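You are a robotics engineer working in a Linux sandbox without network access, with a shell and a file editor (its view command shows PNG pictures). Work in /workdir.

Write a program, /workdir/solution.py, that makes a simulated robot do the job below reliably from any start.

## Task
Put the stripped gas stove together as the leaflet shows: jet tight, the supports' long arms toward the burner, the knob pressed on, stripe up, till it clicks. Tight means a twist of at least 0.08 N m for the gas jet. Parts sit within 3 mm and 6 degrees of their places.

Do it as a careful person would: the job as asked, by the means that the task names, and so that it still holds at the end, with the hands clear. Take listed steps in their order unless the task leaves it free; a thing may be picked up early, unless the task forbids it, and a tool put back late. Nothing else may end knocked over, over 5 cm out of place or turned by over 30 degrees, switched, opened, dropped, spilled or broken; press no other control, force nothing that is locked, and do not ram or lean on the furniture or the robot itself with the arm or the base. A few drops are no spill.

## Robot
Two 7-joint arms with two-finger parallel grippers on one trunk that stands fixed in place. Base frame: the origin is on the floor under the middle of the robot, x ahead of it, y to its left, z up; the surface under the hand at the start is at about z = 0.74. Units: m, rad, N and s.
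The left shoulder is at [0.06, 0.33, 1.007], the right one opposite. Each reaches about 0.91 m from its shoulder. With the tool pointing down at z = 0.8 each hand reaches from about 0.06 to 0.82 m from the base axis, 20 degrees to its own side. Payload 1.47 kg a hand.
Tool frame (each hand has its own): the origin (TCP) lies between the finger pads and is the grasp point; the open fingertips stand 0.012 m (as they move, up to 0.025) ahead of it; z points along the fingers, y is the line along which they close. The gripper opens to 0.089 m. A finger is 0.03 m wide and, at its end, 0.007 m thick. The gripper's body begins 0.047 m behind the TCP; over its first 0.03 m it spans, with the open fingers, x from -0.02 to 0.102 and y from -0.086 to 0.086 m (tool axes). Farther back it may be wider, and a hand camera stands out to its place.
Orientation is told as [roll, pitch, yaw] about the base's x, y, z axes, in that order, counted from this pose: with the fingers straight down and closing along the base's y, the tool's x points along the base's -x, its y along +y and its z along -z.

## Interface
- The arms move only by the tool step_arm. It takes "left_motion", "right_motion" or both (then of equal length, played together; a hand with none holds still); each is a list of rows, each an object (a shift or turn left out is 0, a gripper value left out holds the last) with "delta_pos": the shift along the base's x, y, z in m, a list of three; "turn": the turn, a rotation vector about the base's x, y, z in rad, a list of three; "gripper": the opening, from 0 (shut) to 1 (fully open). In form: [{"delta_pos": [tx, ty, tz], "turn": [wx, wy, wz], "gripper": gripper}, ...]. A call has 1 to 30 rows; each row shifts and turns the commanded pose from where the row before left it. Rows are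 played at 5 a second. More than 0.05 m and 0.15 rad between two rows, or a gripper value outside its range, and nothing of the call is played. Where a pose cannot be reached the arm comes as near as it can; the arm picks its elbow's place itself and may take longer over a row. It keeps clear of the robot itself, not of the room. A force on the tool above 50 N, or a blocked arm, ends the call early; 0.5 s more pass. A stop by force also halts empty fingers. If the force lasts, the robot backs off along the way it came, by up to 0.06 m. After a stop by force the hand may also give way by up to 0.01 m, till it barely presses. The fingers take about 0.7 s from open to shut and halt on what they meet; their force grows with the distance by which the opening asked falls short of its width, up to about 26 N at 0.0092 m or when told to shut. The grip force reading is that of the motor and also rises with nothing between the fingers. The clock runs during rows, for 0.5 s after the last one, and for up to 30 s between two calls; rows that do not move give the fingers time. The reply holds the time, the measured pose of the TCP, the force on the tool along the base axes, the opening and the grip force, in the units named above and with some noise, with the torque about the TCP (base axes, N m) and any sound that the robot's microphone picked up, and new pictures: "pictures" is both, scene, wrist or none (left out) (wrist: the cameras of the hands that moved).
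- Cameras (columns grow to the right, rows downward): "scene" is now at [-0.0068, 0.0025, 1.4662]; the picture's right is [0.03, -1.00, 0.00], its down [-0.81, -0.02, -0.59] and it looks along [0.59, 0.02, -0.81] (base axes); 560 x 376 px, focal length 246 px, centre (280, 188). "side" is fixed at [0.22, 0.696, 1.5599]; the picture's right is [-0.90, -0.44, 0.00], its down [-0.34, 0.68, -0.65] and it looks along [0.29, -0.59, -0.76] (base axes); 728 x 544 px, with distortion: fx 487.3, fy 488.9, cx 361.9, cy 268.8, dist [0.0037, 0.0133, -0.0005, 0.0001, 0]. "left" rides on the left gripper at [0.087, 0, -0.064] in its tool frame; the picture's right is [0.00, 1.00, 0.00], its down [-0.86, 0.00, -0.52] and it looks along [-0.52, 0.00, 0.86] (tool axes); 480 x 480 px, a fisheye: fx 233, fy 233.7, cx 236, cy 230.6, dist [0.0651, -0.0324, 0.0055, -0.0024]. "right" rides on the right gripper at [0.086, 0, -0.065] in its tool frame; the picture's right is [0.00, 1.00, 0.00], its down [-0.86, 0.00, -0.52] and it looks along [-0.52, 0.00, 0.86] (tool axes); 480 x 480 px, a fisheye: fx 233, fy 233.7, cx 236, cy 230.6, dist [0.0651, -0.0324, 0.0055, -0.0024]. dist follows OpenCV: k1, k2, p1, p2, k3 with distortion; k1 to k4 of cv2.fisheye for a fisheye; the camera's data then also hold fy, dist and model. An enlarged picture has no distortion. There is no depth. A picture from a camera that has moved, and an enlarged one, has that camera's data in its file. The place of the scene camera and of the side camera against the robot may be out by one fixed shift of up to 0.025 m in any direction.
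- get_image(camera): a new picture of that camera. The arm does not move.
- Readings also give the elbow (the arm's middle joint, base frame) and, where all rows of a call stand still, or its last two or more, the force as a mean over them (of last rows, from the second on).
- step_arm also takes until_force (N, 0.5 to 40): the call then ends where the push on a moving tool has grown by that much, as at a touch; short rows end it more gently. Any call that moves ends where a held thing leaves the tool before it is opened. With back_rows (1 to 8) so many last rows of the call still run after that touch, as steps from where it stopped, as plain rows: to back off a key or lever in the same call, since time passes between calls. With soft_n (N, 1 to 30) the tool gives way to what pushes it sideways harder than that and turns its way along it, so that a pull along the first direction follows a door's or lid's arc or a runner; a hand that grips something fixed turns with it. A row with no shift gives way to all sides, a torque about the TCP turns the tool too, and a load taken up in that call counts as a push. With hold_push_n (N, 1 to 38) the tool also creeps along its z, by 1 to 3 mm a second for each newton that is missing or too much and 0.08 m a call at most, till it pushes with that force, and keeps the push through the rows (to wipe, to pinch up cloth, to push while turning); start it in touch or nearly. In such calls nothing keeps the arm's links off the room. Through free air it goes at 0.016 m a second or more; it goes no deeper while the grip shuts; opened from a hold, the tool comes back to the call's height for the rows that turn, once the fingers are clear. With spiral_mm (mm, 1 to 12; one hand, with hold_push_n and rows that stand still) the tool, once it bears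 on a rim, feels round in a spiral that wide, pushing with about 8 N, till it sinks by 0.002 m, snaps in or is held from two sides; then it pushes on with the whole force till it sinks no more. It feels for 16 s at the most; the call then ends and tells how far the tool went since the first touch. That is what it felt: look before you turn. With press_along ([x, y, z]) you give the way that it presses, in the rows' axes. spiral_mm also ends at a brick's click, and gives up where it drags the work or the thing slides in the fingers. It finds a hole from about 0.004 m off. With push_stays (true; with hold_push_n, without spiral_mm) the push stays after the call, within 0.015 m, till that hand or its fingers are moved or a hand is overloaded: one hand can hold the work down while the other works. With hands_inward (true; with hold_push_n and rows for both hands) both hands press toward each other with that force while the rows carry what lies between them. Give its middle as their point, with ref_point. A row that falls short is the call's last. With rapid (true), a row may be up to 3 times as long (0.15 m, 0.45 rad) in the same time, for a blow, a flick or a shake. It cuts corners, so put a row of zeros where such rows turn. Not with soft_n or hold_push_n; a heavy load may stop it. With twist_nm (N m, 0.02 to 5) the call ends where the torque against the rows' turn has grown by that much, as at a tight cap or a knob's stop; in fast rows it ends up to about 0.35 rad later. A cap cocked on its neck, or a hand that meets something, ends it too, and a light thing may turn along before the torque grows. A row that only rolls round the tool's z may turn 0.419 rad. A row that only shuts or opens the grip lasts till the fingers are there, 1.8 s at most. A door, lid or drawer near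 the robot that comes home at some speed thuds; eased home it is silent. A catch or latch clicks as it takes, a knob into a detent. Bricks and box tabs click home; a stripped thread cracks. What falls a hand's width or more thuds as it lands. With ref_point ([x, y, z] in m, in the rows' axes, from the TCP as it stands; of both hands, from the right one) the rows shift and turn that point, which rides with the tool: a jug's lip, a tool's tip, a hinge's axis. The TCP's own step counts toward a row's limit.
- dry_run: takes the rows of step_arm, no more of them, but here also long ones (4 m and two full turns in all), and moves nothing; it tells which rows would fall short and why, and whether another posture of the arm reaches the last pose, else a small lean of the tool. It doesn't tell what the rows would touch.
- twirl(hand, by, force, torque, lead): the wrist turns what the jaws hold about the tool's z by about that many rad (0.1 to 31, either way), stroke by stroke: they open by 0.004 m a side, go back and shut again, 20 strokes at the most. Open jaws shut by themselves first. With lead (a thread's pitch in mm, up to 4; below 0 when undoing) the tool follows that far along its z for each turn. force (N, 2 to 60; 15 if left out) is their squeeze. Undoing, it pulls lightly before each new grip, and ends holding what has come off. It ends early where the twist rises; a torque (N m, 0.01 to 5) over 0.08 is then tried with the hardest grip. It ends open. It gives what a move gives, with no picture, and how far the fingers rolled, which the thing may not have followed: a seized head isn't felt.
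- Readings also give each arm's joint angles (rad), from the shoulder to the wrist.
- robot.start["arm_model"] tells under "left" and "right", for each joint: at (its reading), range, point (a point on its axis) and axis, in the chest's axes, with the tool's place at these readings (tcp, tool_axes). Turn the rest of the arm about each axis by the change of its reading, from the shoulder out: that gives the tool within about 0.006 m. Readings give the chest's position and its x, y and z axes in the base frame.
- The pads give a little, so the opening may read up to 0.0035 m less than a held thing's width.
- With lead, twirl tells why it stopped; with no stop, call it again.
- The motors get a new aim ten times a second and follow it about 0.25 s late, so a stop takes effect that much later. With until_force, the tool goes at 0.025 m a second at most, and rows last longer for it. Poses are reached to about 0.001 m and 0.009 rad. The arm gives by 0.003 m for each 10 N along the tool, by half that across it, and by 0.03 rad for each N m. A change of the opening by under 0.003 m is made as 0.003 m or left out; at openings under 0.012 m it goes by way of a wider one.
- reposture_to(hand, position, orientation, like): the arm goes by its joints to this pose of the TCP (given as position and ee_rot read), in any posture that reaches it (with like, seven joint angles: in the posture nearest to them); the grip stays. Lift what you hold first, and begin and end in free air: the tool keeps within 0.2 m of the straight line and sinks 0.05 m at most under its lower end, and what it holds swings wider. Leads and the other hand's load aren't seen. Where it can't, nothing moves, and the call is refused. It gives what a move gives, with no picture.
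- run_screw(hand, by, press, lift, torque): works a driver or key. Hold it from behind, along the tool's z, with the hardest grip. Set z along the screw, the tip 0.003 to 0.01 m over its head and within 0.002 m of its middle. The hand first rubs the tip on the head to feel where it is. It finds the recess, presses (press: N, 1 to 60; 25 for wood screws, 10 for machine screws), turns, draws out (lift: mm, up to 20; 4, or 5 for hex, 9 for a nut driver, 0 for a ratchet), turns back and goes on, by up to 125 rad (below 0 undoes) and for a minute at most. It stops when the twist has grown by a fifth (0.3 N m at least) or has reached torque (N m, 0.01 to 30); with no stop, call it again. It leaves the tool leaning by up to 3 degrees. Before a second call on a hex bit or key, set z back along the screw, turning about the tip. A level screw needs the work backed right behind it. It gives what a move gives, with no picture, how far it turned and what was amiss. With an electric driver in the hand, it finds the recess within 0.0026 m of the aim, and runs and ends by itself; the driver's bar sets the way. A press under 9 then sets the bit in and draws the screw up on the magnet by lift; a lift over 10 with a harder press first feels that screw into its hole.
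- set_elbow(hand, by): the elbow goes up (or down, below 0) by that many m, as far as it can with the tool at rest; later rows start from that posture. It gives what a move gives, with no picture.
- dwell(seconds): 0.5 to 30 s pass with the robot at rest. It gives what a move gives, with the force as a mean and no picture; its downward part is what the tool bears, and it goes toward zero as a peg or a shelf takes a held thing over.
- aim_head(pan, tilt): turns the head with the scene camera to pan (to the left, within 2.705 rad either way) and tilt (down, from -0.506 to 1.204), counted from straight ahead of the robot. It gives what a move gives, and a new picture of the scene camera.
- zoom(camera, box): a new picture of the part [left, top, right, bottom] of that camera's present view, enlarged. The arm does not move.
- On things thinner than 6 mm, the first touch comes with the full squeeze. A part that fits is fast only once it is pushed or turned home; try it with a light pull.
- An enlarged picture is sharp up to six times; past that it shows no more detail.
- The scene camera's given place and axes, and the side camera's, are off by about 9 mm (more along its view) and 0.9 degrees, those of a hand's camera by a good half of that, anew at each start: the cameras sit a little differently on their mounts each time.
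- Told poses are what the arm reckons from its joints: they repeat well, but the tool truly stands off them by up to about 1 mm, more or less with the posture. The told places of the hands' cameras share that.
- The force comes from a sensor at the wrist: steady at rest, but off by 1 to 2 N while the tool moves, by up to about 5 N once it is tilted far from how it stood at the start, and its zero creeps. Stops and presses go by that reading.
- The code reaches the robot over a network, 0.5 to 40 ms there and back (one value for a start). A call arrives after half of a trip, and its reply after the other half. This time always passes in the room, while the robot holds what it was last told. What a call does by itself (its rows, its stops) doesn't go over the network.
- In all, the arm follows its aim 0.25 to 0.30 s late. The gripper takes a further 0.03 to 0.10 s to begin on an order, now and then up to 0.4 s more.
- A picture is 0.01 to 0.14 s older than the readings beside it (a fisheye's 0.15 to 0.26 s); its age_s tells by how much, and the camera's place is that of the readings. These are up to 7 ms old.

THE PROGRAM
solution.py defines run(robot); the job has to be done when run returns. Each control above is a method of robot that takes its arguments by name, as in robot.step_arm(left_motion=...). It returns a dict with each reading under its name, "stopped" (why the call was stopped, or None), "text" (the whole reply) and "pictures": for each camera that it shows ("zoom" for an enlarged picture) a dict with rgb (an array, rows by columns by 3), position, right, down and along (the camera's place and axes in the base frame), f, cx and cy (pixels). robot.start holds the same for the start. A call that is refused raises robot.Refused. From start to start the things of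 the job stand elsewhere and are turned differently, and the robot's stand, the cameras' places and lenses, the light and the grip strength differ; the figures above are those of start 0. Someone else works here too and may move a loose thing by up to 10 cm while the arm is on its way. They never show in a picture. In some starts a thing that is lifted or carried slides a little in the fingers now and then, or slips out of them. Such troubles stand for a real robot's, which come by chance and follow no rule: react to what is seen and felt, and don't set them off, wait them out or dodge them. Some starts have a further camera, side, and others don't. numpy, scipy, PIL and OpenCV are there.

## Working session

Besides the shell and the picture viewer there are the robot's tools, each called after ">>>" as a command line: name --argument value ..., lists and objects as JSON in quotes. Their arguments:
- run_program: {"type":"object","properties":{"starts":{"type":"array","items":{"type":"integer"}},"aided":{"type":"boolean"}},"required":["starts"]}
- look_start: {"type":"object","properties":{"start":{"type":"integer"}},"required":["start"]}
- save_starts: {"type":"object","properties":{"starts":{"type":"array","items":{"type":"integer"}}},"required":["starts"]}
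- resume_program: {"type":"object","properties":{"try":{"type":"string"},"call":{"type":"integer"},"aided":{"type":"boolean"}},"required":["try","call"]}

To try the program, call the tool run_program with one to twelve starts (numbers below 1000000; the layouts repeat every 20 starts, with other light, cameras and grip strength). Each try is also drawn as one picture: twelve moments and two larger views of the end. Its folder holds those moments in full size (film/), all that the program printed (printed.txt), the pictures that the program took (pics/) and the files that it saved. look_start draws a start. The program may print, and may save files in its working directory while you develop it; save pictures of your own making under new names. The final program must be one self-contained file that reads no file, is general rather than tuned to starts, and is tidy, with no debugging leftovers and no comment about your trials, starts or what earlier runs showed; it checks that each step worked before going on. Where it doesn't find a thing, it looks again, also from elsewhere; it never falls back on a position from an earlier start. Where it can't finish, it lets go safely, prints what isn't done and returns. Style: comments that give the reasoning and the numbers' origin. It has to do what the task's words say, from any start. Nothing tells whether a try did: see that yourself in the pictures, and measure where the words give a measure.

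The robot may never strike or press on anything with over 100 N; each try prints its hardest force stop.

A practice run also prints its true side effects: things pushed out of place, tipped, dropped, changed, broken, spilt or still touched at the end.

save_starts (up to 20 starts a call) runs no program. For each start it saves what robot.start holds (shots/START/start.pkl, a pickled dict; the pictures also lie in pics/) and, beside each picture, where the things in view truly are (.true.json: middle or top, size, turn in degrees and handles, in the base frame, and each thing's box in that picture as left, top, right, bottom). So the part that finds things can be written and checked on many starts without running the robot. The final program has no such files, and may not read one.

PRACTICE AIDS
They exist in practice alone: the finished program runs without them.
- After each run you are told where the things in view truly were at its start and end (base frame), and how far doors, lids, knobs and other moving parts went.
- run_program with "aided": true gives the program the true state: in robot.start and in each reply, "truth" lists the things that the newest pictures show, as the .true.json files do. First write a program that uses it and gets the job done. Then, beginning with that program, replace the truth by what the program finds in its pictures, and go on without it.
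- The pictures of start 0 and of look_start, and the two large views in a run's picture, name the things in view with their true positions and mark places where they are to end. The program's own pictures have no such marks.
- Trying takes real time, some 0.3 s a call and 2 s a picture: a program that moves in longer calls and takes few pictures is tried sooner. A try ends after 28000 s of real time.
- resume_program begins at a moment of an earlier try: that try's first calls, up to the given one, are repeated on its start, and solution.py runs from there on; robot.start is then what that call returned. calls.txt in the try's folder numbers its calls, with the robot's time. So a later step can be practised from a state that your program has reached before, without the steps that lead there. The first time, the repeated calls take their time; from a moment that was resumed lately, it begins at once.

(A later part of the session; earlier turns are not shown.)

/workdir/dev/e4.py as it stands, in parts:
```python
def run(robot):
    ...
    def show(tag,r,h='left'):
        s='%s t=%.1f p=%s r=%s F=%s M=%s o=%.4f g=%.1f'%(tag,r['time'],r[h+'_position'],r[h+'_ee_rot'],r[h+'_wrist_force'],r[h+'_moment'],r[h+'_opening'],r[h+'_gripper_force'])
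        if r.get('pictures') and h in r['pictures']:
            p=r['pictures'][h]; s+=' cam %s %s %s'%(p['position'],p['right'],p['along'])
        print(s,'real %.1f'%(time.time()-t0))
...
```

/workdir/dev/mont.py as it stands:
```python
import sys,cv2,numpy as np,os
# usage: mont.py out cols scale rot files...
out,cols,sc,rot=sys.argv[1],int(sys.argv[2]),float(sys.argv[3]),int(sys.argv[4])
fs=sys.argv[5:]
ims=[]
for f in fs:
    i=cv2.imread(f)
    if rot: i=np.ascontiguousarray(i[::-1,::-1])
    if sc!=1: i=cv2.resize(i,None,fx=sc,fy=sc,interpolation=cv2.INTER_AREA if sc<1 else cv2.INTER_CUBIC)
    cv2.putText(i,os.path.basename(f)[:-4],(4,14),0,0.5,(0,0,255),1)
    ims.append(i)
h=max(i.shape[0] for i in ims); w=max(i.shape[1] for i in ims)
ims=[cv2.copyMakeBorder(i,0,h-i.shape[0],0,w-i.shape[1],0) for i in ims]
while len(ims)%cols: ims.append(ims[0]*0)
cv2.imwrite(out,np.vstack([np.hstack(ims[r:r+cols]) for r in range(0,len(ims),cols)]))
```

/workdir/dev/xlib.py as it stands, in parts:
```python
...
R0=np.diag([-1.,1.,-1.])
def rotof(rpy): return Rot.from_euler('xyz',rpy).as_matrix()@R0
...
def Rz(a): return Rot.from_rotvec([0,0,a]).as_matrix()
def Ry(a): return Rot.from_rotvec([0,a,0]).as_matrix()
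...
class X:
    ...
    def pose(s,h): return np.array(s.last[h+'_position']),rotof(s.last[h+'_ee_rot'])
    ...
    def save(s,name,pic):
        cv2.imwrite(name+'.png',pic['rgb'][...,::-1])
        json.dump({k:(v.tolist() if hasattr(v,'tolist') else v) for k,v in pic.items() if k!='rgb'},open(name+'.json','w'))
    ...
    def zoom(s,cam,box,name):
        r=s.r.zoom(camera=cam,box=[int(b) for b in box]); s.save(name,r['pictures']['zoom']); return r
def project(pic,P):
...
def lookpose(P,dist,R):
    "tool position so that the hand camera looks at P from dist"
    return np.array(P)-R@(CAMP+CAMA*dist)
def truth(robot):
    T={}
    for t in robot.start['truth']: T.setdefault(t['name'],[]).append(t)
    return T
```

View /workdir/view/m.png

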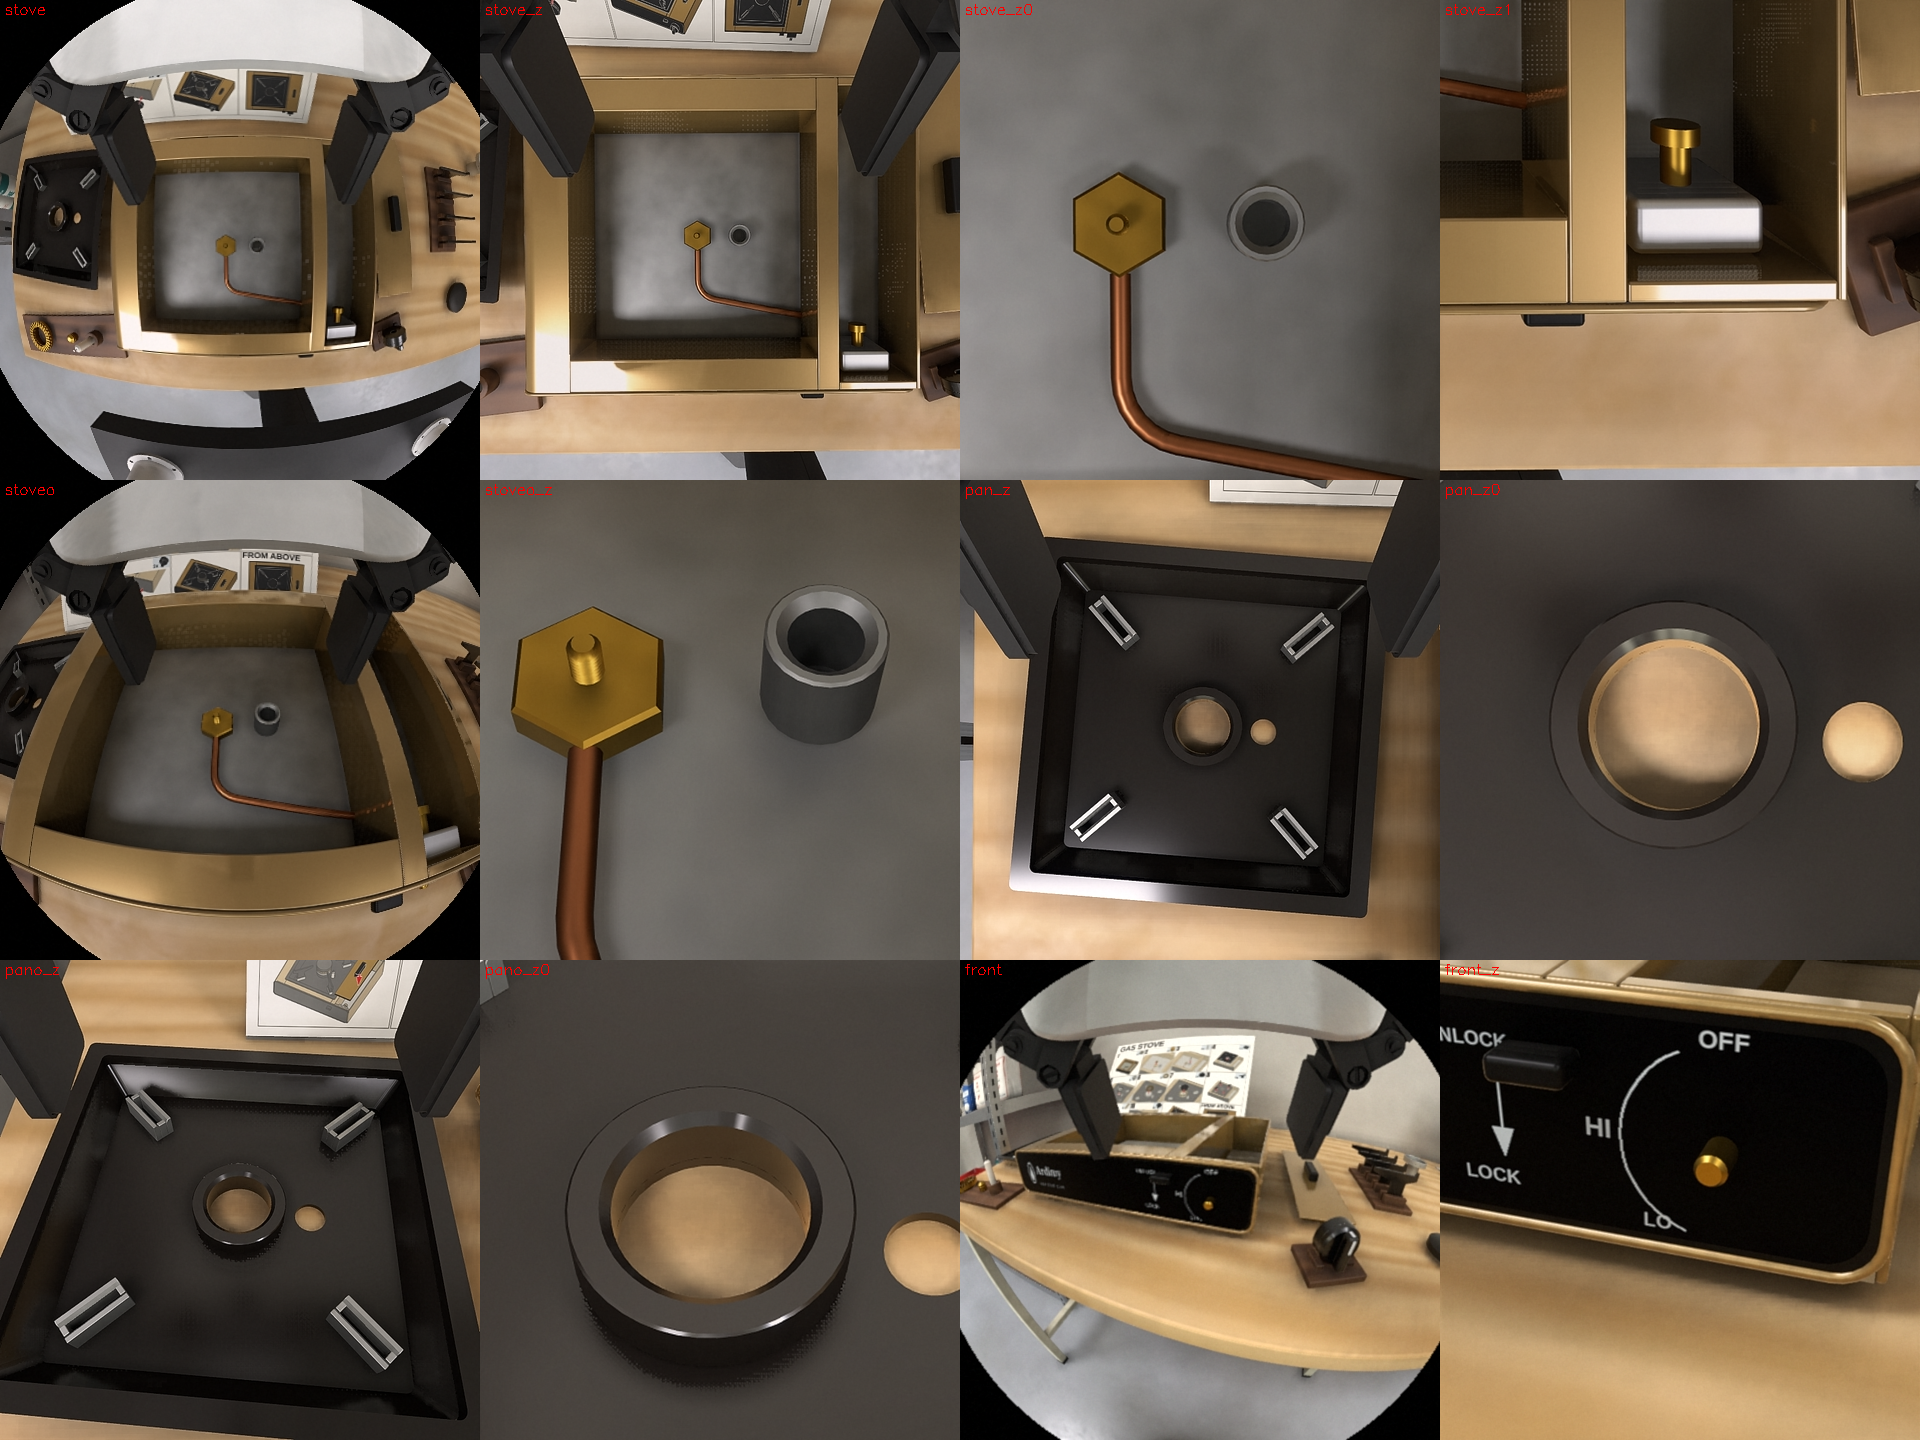

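```bash
cd /workdir; python3 - <<'EOF'
s=open('dev/e4.py').read()
s=s.replace("        s='%s t=","        s=tag if 'time' not in r else '%s t=")
open('dev/e4.py','w').write(s)
EOF
cat dev/xlib.py dev/e4.py > solution.py
```

```text
(no output)
```

>>> run_program --starts '[3]' --aided true

```text
start 3: the program ran to its end; ended at 50 s after 74 calls; force stops 0; side effects: none; picture: runs/006_start3/film.png
truly, at the start (base frame, m): stripped gas stove middle [0.531, 0.14, 0.779], turned -90.0 degrees; spark igniter middle [0.388, 0.384, 0.78], turned -84.0 degrees; drip pan middle [0.59, 0.46, 0.754], turned -95.0 degrees; burner cup middle [0.699, -0.354, 0.766], turned -131.0 degrees; burner crown middle [0.373, 0.518, 0.756], turned -84.0 degrees; burner cap middle [0.436, -0.274, 0.748], turned 153.0 degrees; canister bay cover middle [0.586, -0.101, 0.753], turned 94.0 degrees; pan support middle [0.542, -0.223, 0.775], turned -90.0 degrees; pan support middle [0.582, -0.223, 0.775], turned -90.0 degrees; pan support middle [0.622, -0.223, 0.775], turned -90.0 degrees; pan support middle [0.662, -0.223, 0.775], turned -90.0 degrees; gas jet middle [0.382, 0.434, 0.757], turned -84.0 degrees; gas knob middle [0.387, -0.103, 0.768], turned -72.0 degrees; knob rest middle [0.392, -0.102, 0.746], turned -72.0 degrees; support rack middle [0.602, -0.23, 0.751], turned -90.0 degrees
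truly, at the end (base frame, m): stripped gas stove middle [0.531, 0.14, 0.779], turned -90.0 degrees; spark igniter middle [0.388, 0.384, 0.78], turned -84.0 degrees; drip pan middle [0.59, 0.46, 0.754], turned -95.0 degrees; burner cup middle [0.699, -0.354, 0.766], turned -131.0 degrees; burner crown middle [0.373, 0.518, 0.756], turned -84.0 degrees; burner cap middle [0.436, -0.274, 0.748], turned 153.0 degrees; canister bay cover middle [0.586, -0.101, 0.753], turned 94.0 degrees; pan support middle [0.542, -0.223, 0.775], turned -90.0 degrees; pan support middle [0.582, -0.223, 0.775], turned -90.0 degrees; pan support middle [0.622, -0.223, 0.775], turned -90.0 degrees; pan support middle [0.662, -0.223, 0.775], turned -90.0 degrees; gas jet middle [0.382, 0.434, 0.757], turned -84.0 degrees; gas knob middle [0.387, -0.103, 0.768], turned -72.0 degrees; knob rest middle [0.392, -0.102, 0.746], turned -72.0 degrees; support rack middle [0.602, -0.23, 0.751], turned -90.0 degrees; burner parts board middle [0.379, 0.458, 0.753], turned -84.0 degrees
 'yaw': -84.0, 'tilt': 0, 'foot_top_z': [0.748, 0.766]}, {'name': 'gas knob', 'centre': [0.387, -0.103, 0.768], 'size': [0.039, 0.039, 0.029], 'yaw': -72.0, 'tilt': 90, 'foot_top_z': [0.749, 0.788]}, {'name': 'burner parts board', 'centre': [0.379, 0.458, 0.753], 'size': [0.25, 0.076, 0.026], 'yaw': -84.0, 'tilt': 0, 'foot_top_z': [0.74, 0.766]}, {'name': 'knob rest', 'centre': [0.392, -0.102, 0.746], 'size': [0.06, 0.05, 0.013], 'yaw': -72.0, 'tilt': 0, 'foot_top_z': [0.74, 0.753]}, {'name': 'support rack', 'centre': [0.602, -0.23, 0.751], 'size': [0.07, 0.156, 0.022], 'yaw': -90.0, 'tilt': 0, 'foot_top_z': [0.74, 0.762]}], 'pictures': {}}
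grip t=45.4 p=[0.3999, -0.2507, 0.9003] r=[-0.003, -0.002, 0.001] F=[0.0, -0.1, 0.4] M=[0.02, 0.0, 0.0] o=0.0888 g=0.1 real 27.0
ngles: [1.346, -0.646, -1.044, 2.531, -0.639, 1.072, -2.396]
right_elbow: [0.0699, -0.4919, 1.257]
right joints allow a turn about the tool's z of: [5.934, -1.047]
chest position: [0.0001, -0.0002, 1.0067]
chest axes: [[1.0, 0.0, 0.0], [0.0, 1.0, 0.0], [0.0, 0.0, 1.0]]
head pan, tilt: [0.175, 0.939]
grip t=46.7 p=[0.3999, -0.2506, 0.9004] r=[-0.003, -0.002, 0.001] F=[0.0, 0.0, 0.4] M=[0.0, 0.0, 0.0] o=0.0528 g=0.1 real 30.1
ngles: [1.346, -0.646, -1.044, 2.531, -0.639, 1.072, -2.396]
right_elbow: [0.0699, -0.4919, 1.257]
right joints allow a turn about the tool's z of: [5.934, -1.047]
chest position: [0.0001, -0.0002, 1.0067]
chest axes: [[1.0, 0.0, 0.0], [0.0, 1.0, 0.0], [0.0, 0.0, 1.0]]
head pan, tilt: [0.175, 0.939]
grip t=47.7 p=[0.3999, -0.2506, 0.9004] r=[-0.003, -0.002, 0.001] F=[0.0, -0.1, 0.3] M=[0.02, -0.01, 0.0] o=0.0268 g=0.0 real 31.8
ngles: [1.346, -0.646, -1.044, 2.531, -0.639, 1.072, -2.396]
right_elbow: [0.0699, -0.4919, 1.257]
right joints allow a turn about the tool's z of: [5.934, -1.047]
chest position: [0.0001, -0.0002, 1.0067]
chest axes: [[1.0, 0.0, 0.0], [0.0, 1.0, 0.0], [0.0, 0.0, 1.0]]
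head pan, tilt: [0.175, 0.939]
grip t=48.8 p=[0.3999, -0.2506, 0.9004] r=[-0.003, -0.002, 0.001] F=[-0.1, -0.1, 0.3] M=[0.02, -0.02, 0.0] o=0.0000 g=22.8 real 33.5
ngles: [1.346, -0.646, -1.044, 2.531, -0.639, 1.072, -2.396]
right_elbow: [0.0699, -0.4919, 1.257]
right joints allow a turn about the tool's z of: [5.934, -1.047]
chest position: [0.0001, -0.0002, 1.0067]
chest axes: [[1.0, 0.0, 0.0], [0.0, 1.0, 0.0], [0.0, 0.0, 1.0]]
head pan, tilt: [0.175, 0.939]
end t=49.9 p=[0.3999, -0.2506, 0.9004] r=[-0.003, -0.002, 0.001] F=[0.0, 0.0, 0.3] M=[0.0, 0.0, 0.0] o=0.0000 g=22.5 real 35.8
```

```bash
cd /workdir; d=$(ls -d runs/* | tail -1); cat $d/printed.txt | cut -c1-700 | sed 's/F=.*o=/o=/' | head -75; cd $d;  python3 ../../dev/mont.py ../../view/m.png 4 1 0 f10.png fz10.png fz06.png fz03.png fz00.png fa.png fb.png fc.png
```

```text
start t=0.0 p=[0.3762, 0.1086, 1.0789] r=[0.0, 0.0, 0.002] o=0.0888 g=0.1 cam [0.2896 0.1074 1.1443] [-1.3e-03  1.0e+00  4.0e-04] [ 0.5168  0.001  -0.8561] real 0.0
go t=2.6 p=[0.4506, 0.2994, 0.9501] r=[0.0, 0.0, 0.002] o=0.0888 g=0.1 real 1.3
img cam [0.3639 0.2981 1.0155] [-1.e-03  1.e+00  5.e-04] [ 0.5165  0.0011 -0.8563] real 2.2
img cam [0.3639 0.2981 1.0155] [-1.e-03  1.e+00  5.e-04] [ 0.5165  0.0011 -0.8563] real 2.9
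img cam [0.3639 0.2981 1.0155] [-1.e-03  1.e+00  5.e-04] [ 0.5165  0.0011 -0.8563] real 3.6
dwell t=4.2 p=[0.4506, 0.2994, 0.9501] r=[0.0, 0.0, 0.002] o=0.0888 g=0.0 real 4.2
img cam [0.3639 0.2981 1.0155] [-1.1e-03  1.0e+00  4.0e-04] [ 0.5165  0.001  -0.8563] real 4.8
img cam [0.3639 0.2981 1.0155] [-1.1e-03  1.0e+00  4.0e-04] [ 0.5165  0.001  -0.8563] real 5.5
zero t=5.9 p=[0.4506, 0.2994, 0.9501] r=[0.0, 0.0, 0.002] o=0.0888 g=0.1 real 6.2
zero t=6.7 p=[0.4506, 0.2994, 0.9501] r=[0.0, 0.0, 0.002] o=0.0888 g=0.0 real 6.8
zero t=7.4 p=[0.4506, 0.2994, 0.9501] r=[0.0, 0.0, 0.002] o=0.0888 g=0.1 real 7.1
zero t=8.2 p=[0.4506, 0.2994, 0.9501] r=[0.0, 0.0, 0.002] o=0.0888 g=0.0 real 7.5
+0.3mm x t=9.0 p=[0.4506, 0.2994, 0.9501] r=[0.0, 0.0, 0.002] o=0.0888 g=0.0 real 7.9
+0.3mm x t=9.8 p=[0.4506, 0.2994, 0.9501] r=[0.0, 0.0, 0.002] o=0.0888 g=0.1 real 8.2
+0.3mm x t=10.6 p=[0.4506, 0.2994, 0.9501] r=[0.0, 0.0, 0.002] o=0.0888 g=0.0 real 8.7
+0.3mm x t=11.4 p=[0.4519, 0.2996, 0.9502] r=[0.0, 0.0, 0.002] o=0.0888 g=0.0 real 9.0
+0.3mm x t=12.2 p=[0.4518, 0.2995, 0.9502] r=[0.0, 0.0, 0.002] o=0.0888 g=0.1 real 9.6
+0.3mm x t=12.9 p=[0.4518, 0.2995, 0.9502] r=[0.0, 0.0, 0.002] o=0.0888 g=0.0 real 9.9
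-0.3mm x t=13.7 p=[0.4518, 0.2995, 0.9502] r=[0.0, 0.0, 0.002] o=0.0888 g=0.2 real 10.3
-0.3mm x t=14.5 p=[0.4518, 0.2995, 0.9502] r=[0.0, 0.0, 0.002] o=0.0888 g=0.0 real 10.6
-0.3mm x t=15.3 p=[0.4518, 0.2995, 0.9502] r=[0.0, 0.0, 0.002] o=0.0888 g=0.2 real 11.0
-0.3mm x t=16.1 p=[0.4506, 0.2994, 0.9501] r=[0.0, 0.0, 0.002] o=0.0888 g=0.0 real 11.3
-0.3mm x t=16.9 p=[0.4507, 0.2994, 0.9501] r=[0.0, 0.0, 0.002] o=0.0888 g=0.1 real 11.7
-0.3mm x t=17.6 p=[0.4507, 0.2994, 0.9501] r=[0.0, 0.0, 0.002] o=0.0888 g=0.0 real 12.2
+0.5mm y t=18.4 p=[0.4504, 0.3002, 0.9503] r=[0.0, 0.0, 0.002] o=0.0888 g=0.1 real 12.6
+0.5mm y t=19.2 p=[0.4505, 0.3002, 0.9504] r=[0.0, 0.0, 0.002] o=0.0888 g=0.2 real 12.9
+0.5mm y t=20.0 p=[0.4501, 0.3013, 0.9502] r=[0.0, 0.0, 0.002] o=0.0888 g=0.1 real 13.3
+0.5mm y t=20.8 p=[0.4501, 0.3013, 0.9503] r=[0.0, 0.0, 0.002] o=0.0888 g=0.0 real 13.6
+0.5mm y t=21.6 p=[0.4502, 0.3024, 0.95] r=[0.0, 0.0, 0.002] o=0.0888 g=0.0 real 14.0
+0.5mm y t=22.4 p=[0.4502, 0.3024, 0.9501] r=[0.0, 0.0, 0.002] o=0.0888 g=0.1 real 14.3
-0.5mm y t=23.1 p=[0.4502, 0.3023, 0.9501] r=[0.0, 0.0, 0.002] o=0.0888 g=0.0 real 14.8
-0.5mm y t=23.9 p=[0.4502, 0.3023, 0.9501] r=[0.0, 0.0, 0.002] o=0.0888 g=0.2 real 15.2
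-0.5mm y t=24.7 p=[0.45, 0.3013, 0.9502] r=[0.0, 0.0, 0.002] o=0.0888 g=0.0 real 15.5
-0.5mm y t=25.5 p=[0.45, 0.3014, 0.9502] r=[0.0, 0.0, 0.002] o=0.0888 g=0.0 real 15.9
-0.5mm y t=26.3 p=[0.4504, 0.3004, 0.9501] r=[0.0, 0.0, 0.002] o=0.0888 g=0.0 real 16.3
-0.5mm y t=27.1 p=[0.4503, 0.3005, 0.9501] r=[0.0, 0.0, 0.002] o=0.0888 g=0.2 real 16.6
-2mm z t=27.9 p=[0.4501, 0.3006, 0.9479] r=[0.0, 0.0, 0.002] o=0.0888 g=0.1 real 17.0
-2mm z t=28.6 p=[0.4503, 0.3003, 0.946] r=[0.0, 0.0, 0.002] o=0.0888 g=0.0 real 17.6
-2mm z t=29.4 p=[0.4503, 0.3, 0.9436] r=[0.0, 0.0, 0.002] o=0.0888 g=0.1 real 18.0
-2mm z t=30.2 p=[0.4502, 0.3, 0.9417] r=[0.0, 0.002, 0.002] o=0.0888 g=0.1 real 18.3
+2mm z t=31.0 p=[0.4502, 0.2999, 0.9439] r=[0.0, 0.0, 0.002] o=0.0888 g=0.0 real 18.7
+2mm z t=31.8 p=[0.4503, 0.2999, 0.9458] r=[0.0, 0.0, 0.002] o=0.0888 g=0.0 real 19.1
+2mm z t=32.6 p=[0.4503, 0.2999, 0.948] r=[0.0, 0.0, 0.002] o=0.0888 g=0.1 real 19.4
+2mm z t=33.3 p=[0.4504, 0.3, 0.9502] r=[0.0, 0.0, 0.002] o=0.0888 g=0.0 real 19.8
+3mrad y t=34.1 p=[0.4503, 0.3, 0.95] r=[0.0, 0.0, 0.002] o=0.0888 g=0.0 real 20.3
+3mrad y t=34.9 p=[0.4505, 0.2999, 0.95] r=[-0.002, 0.009, 0.002] o=0.0888 g=0.1 real 20.6
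+3mrad y t=35.7 p=[0.4505, 0.3001, 0.95] r=[-0.002, 0.009, 0.002] o=0.0888 g=0.1 real 21.0
+3mrad y t=36.5 p=[0.4504, 0.3001, 0.95] r=[-0.002, 0.009, 0.002] o=0.0888 g=0.0 real 21.3
+3mrad y t=37.3 p=[0.4505, 0.3, 0.95] r=[-0.004, 0.016, 0.002] o=0.0888 g=0.2 real 21.7
-3mrad y t=38.0 p=[0.4506, 0.3001, 0.9501] r=[-0.002, 0.009, 0.002] o=0.0888 g=0.1 real 22.0
-3mrad y t=38.8 p=[0.4504, 0.3, 0.9499] r=[-0.002, 0.009, 0.002] o=0.0888 g=0.0 real 22.4
-3mrad y t=39.6 p=[0.4504, 0.3, 0.9499] r=[-0.002, 0.009, 0.002] o=0.0888 g=0.0 real 22.9
-3mrad y t=40.4 p=[0.4502, 0.3, 0.9499] r=[0.0, 0.0, 0.002] o=0.0888 g=0.1 real 23.4
-3mrad y t=41.2 p=[0.4503, 0.3, 0.9499] r=[0.0, 0.0, 0.002] o=0.0888 g=0.1 real 23.7
{'stopped': None, 'text': 'left hand would fall short: row 2, 3 (row 2: the arm is stretched; short by 0.096 m and 0.0 rad; no clear posture reaches the last pose from here)', 'left hand would fall short': 'row 2, 3 (row 2: the arm is stretched; short by 0.096 m and 0.0 rad; no clear posture reaches the last pose from here)', 'truth': [{'name': 'stripped gas stove', 'centre': [0.531, 0.14, 0.779], 'size': [0.335, 0.277, 0.078], 'yaw': -90.0, 'tilt': 0, 'foot_top_z': [0.74, 0.818]}, {'name': 'spark igniter', 'centre': [0.388, 0.384, 0.78], 'size': [0.012, 0.012, 0.065], 'yaw': -84.0, 'tilt': 0, 'foot_top_z': [0.748, 0.813]}, {'name': 'drip pan', 'centre': [0.59, 0.46, 0.754], 'size': [0.22, 0
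{'stopped': None, 'text': 'every row is in reach', 'every row is in reach': '', 'truth': [{'name': 'stripped gas stove', 'centre': [0.531, 0.14, 0.779], 'size': [0.335, 0.277, 0.078], 'yaw': -90.0, 'tilt': 0, 'foot_top_z': [0.74, 0.818]}, {'name': 'spark igniter', 'centre': [0.388, 0.384, 0.78], 'size': [0.012, 0.012, 0.065], 'yaw': -84.0, 'tilt': 0, 'foot_top_z': [0.748, 0.813]}, {'name': 'drip pan', 'centre': [0.59, 0.46, 0.754], 'size': [0.22, 0.22, 0.028], 'yaw': -95.0, 'tilt': 0, 'foot_top_z': [0.74, 0.767]}, {'name': 'burner cup', 'centre': [0.699, -0.354, 0.766], 'size': [0.054, 0.054, 0.051], 'yaw': -131.0, 'tilt': 0, 'foot_top_z': [0.74, 0.791]}, {'name': 'burner crown', 'centre': [
grip t=45.4 p=[0.3999, -0.2507, 0.9003] r=[-0.003, -0.002, 0.001] o=0.0888 g=0.1 real 27.0
ngles: [1.346, -0.646, -1.044, 2.531, -0.639, 1.072, -2.396]
right_elbow: [0.0699, -0.4919, 1.257]
right joints allow a turn about the tool's z of: [5.934, -1.047]
chest position: [0.0001, -0.0002, 1.0067]
chest axes: [[1.0, 0.0, 0.0], [0.0, 1.0, 0.0], [0.0, 0.0, 1.0]]
head pan, tilt: [0.175, 0.939]
grip t=46.7 p=[0.3999, -0.2506, 0.9004] r=[-0.003, -0.002, 0.001] o=0.0528 g=0.1 real 30.1
ngles: [1.346, -0.646, -1.044, 2.531, -0.639, 1.072, -2.396]
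right_elbow: [0.0699, -0.4919, 1.257]
right joints allow a turn about the tool's z of: [5.934, -1.047]
chest position: [0.0001, -0.0002, 1.0067]
chest axes: [[1.0, 0.0, 0.0], [0.0, 1.0, 0.0], [0.0, 0.0, 1.0]]
head pan, tilt: [0.175, 0.939]
grip t=47.7 p=[0.3999, -0.2506, 0.9004] r=[-0.003, -0.002, 0.001] o=0.0268 g=0.0 real 31.8
ngles: [1.346, -0.646, -1.044, 2.531, -0.639, 1.072, -2.396]
right_elbow: [0.0699, -0.4919, 1.257]
right joints allow a turn about the tool's z of: [5.934, -1.047]
chest position: [0.0001, -0.0002, 1.0067]
```

View /workdir/view/m.png

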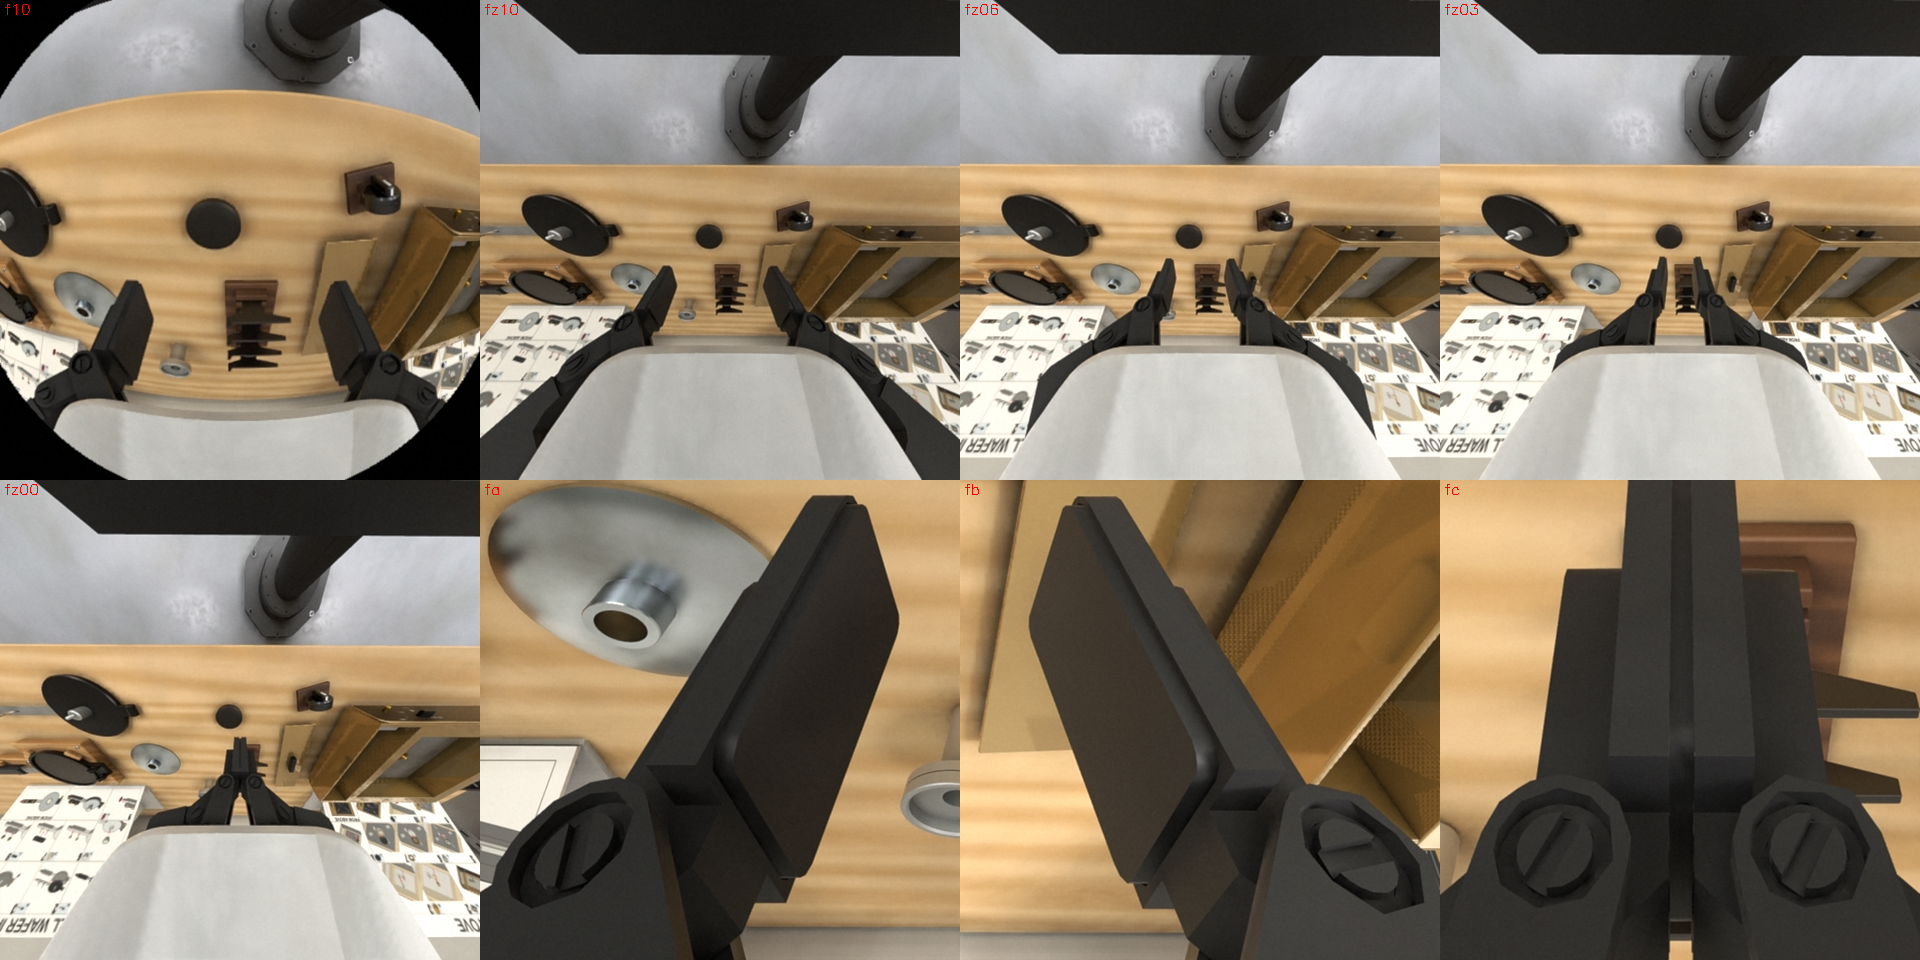

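```bash
cd /workdir; cat >> dev/xlib.py <<'EOF'
def yp(yaw,pitch): return Rz(yaw)@Ry(pitch)@R0
class Y(X):
    "keeps an unwrapped yaw for each hand and the commanded pose"
    def __init__(s,robot):
        X.__init__(s,robot); s.cmd={h:[np.array(robot.start[h+'_position']),0.,0.] for h in('left','right')}
        s.pic={h:robot.start['pictures'][h] for h in('left','right')}
    def to(s,h,p,yaw=None,pitch=None,g=None,step=0.045,**kw):
        p0,y0,t0=s.cmd[h]; p=np.array(p,float)
        yaw=y0 if yaw is None else yaw; pitch=t0 if pitch is None else pitch
        n=int(max(1,math.ceil(np.linalg.norm(p-p0)/step),math.ceil(math.hypot(yaw-y0,pitch-t0)/0.14)))
        rows=[]
        for i in range(n):
            a,b=i/n,(i+1)/n
            w=Rot.from_matrix(yp(y0+(yaw-y0)*b,t0+(pitch-t0)*b)@yp(y0+(yaw-y0)*a,t0+(pitch-t0)*a).T).as_rotvec()
            rows.append({'delta_pos':list(map(float,(p-p0)/n)),'turn':list(map(float,w))})
            if g is not None: rows[-1]['gripper']=g
        for i in range(0,len(rows),30):
            s.last=s.r.step_arm(**{h+'_motion':rows[i:i+30]},**kw)
            if s.last['stopped']: print('STOP',s.last['stopped']); break
        s.cmd[h]=[p,yaw,pitch]
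        e=np.linalg.norm(np.array(s.last[h+'_position'])-p)
        if e>0.003: print('short',h,p,yaw,pitch,s.last[h+'_position'],s.last[h+'_ee_rot'],s.last[h+'_joint angles'])
        return s.last
    def box(s,h,P,half):
        "box round base point P for hand h, from the told mount"
        st=s.r.start; p0=np.array(st[h+'_position']); Ra=rotof(st[h+'_ee_rot']); p1,Rb=s.pose(h)
        Q=p0+Ra@Rb.T@(np.array(P)-p1)
        u=project(st['pictures'][h],Q)[0]
        a=int(np.clip(u[0]-half,0,480-2*half)); b=int(np.clip(u[1]-half,0,480-2*half))
        return [a,b,a+2*half,b+2*half]
    def shot(s,h,P,half,name):
        r=s.r.zoom(camera=h,box=s.box(h,P,half)); pic=dict(r['pictures']['zoom'])
        pic['hand']=h; pic['read']={k:v for k,v in s.last.items() if k.startswith(h)}
        s.save(name,pic); return pic
    def look(s,h,P,dist,yaw,pitch,name,half=45):
        s.to(h,lookpose(P,dist,yp(yaw,pitch)),yaw,pitch)
        s.last=s.r.dwell(seconds=0.5)
        return s.shot(h,P,half,name)
    def fingers(s,h,tag):
        for nm,b in (('a',[85,265,185,365]),('b',[295,265,395,365])):
            pic=dict(s.r.zoom(camera=h,box=b)['pictures']['zoom']); pic['hand']=h; pic['read']={k:v for k,v in s.last.items() if k.startswith(h)}
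            s.save('fin_%s_%s_%s'%(h,tag,nm),pic)
def savestart(robot):
    pickle.dump(dict(robot.start),open('start.pkl','wb'))
EOF
cat > dev/e5.py <<'EOF'
def run(robot):
    x=Y(robot); T=truth(robot); savestart(robot)
    c=lambda n,i=0: np.array(T[n][i]['centre'])
    x.to('right',[0.35,-0.35,1.1])
    x.to('left',[0.36,0.15,1.0],0,0.3); x.fingers('left','0')
    S=c('stripped gas stove'); a=np.radians(T['stripped gas stove'][0]['yaw'])
    B=S+Rz(a)@[-0.012,0,0]; B[2]=0.76
    k=0
    for pitch,dist,yaws in ((0,0.22,[0,1.05,2.1,3.14,4.2,5.0]),(0.5,0.24,[4.7,3.14,1.57,0]),(-0.3,0.26,[0,1.57]),(0,0.32,[3.14,1.57,0])):
        for yaw in yaws:
            x.look('left',B,dist,yaw,pitch,'st_%02d'%k,45); x.shot('left',B,130,'sw_%02d'%k); k+=1
    x.to('left',[0.36,0.15,1.0],0,0.3); x.fingers('left','1')
    x.to('left',[0.35,0.5,1.1],0,0)
    x.to('right',[0.36,-0.25,1.0],0,0.3); x.fingers('right','0')
    B=c('burner cup'); 
    if np.hypot(B[0]-0.06,B[1]+0.33)>0.5: print('far cup')
    B[2]=0.785
    k=0
    for pitch,dist,yaws in ((0,0.2,[0,-1.05,-2.1,-3.14,-4.2,-5.0]),(0.5,0.22,[-4.7,-3.14,-1.57,0]),(-0.3,0.24,[0,-1.57]),(0,0.32,[-3.14,-1.57,0])):
        for yaw in yaws:
            x.look('right',B,dist,yaw,pitch,'cup_%02d'%k,50); k+=1
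    x.to('right',[0.36,-0.25,1.0],0,0.3); x.fingers('right','1')
EOF
cat dev/xlib.py dev/e5.py > solution.py
```

```text
(no output)
```

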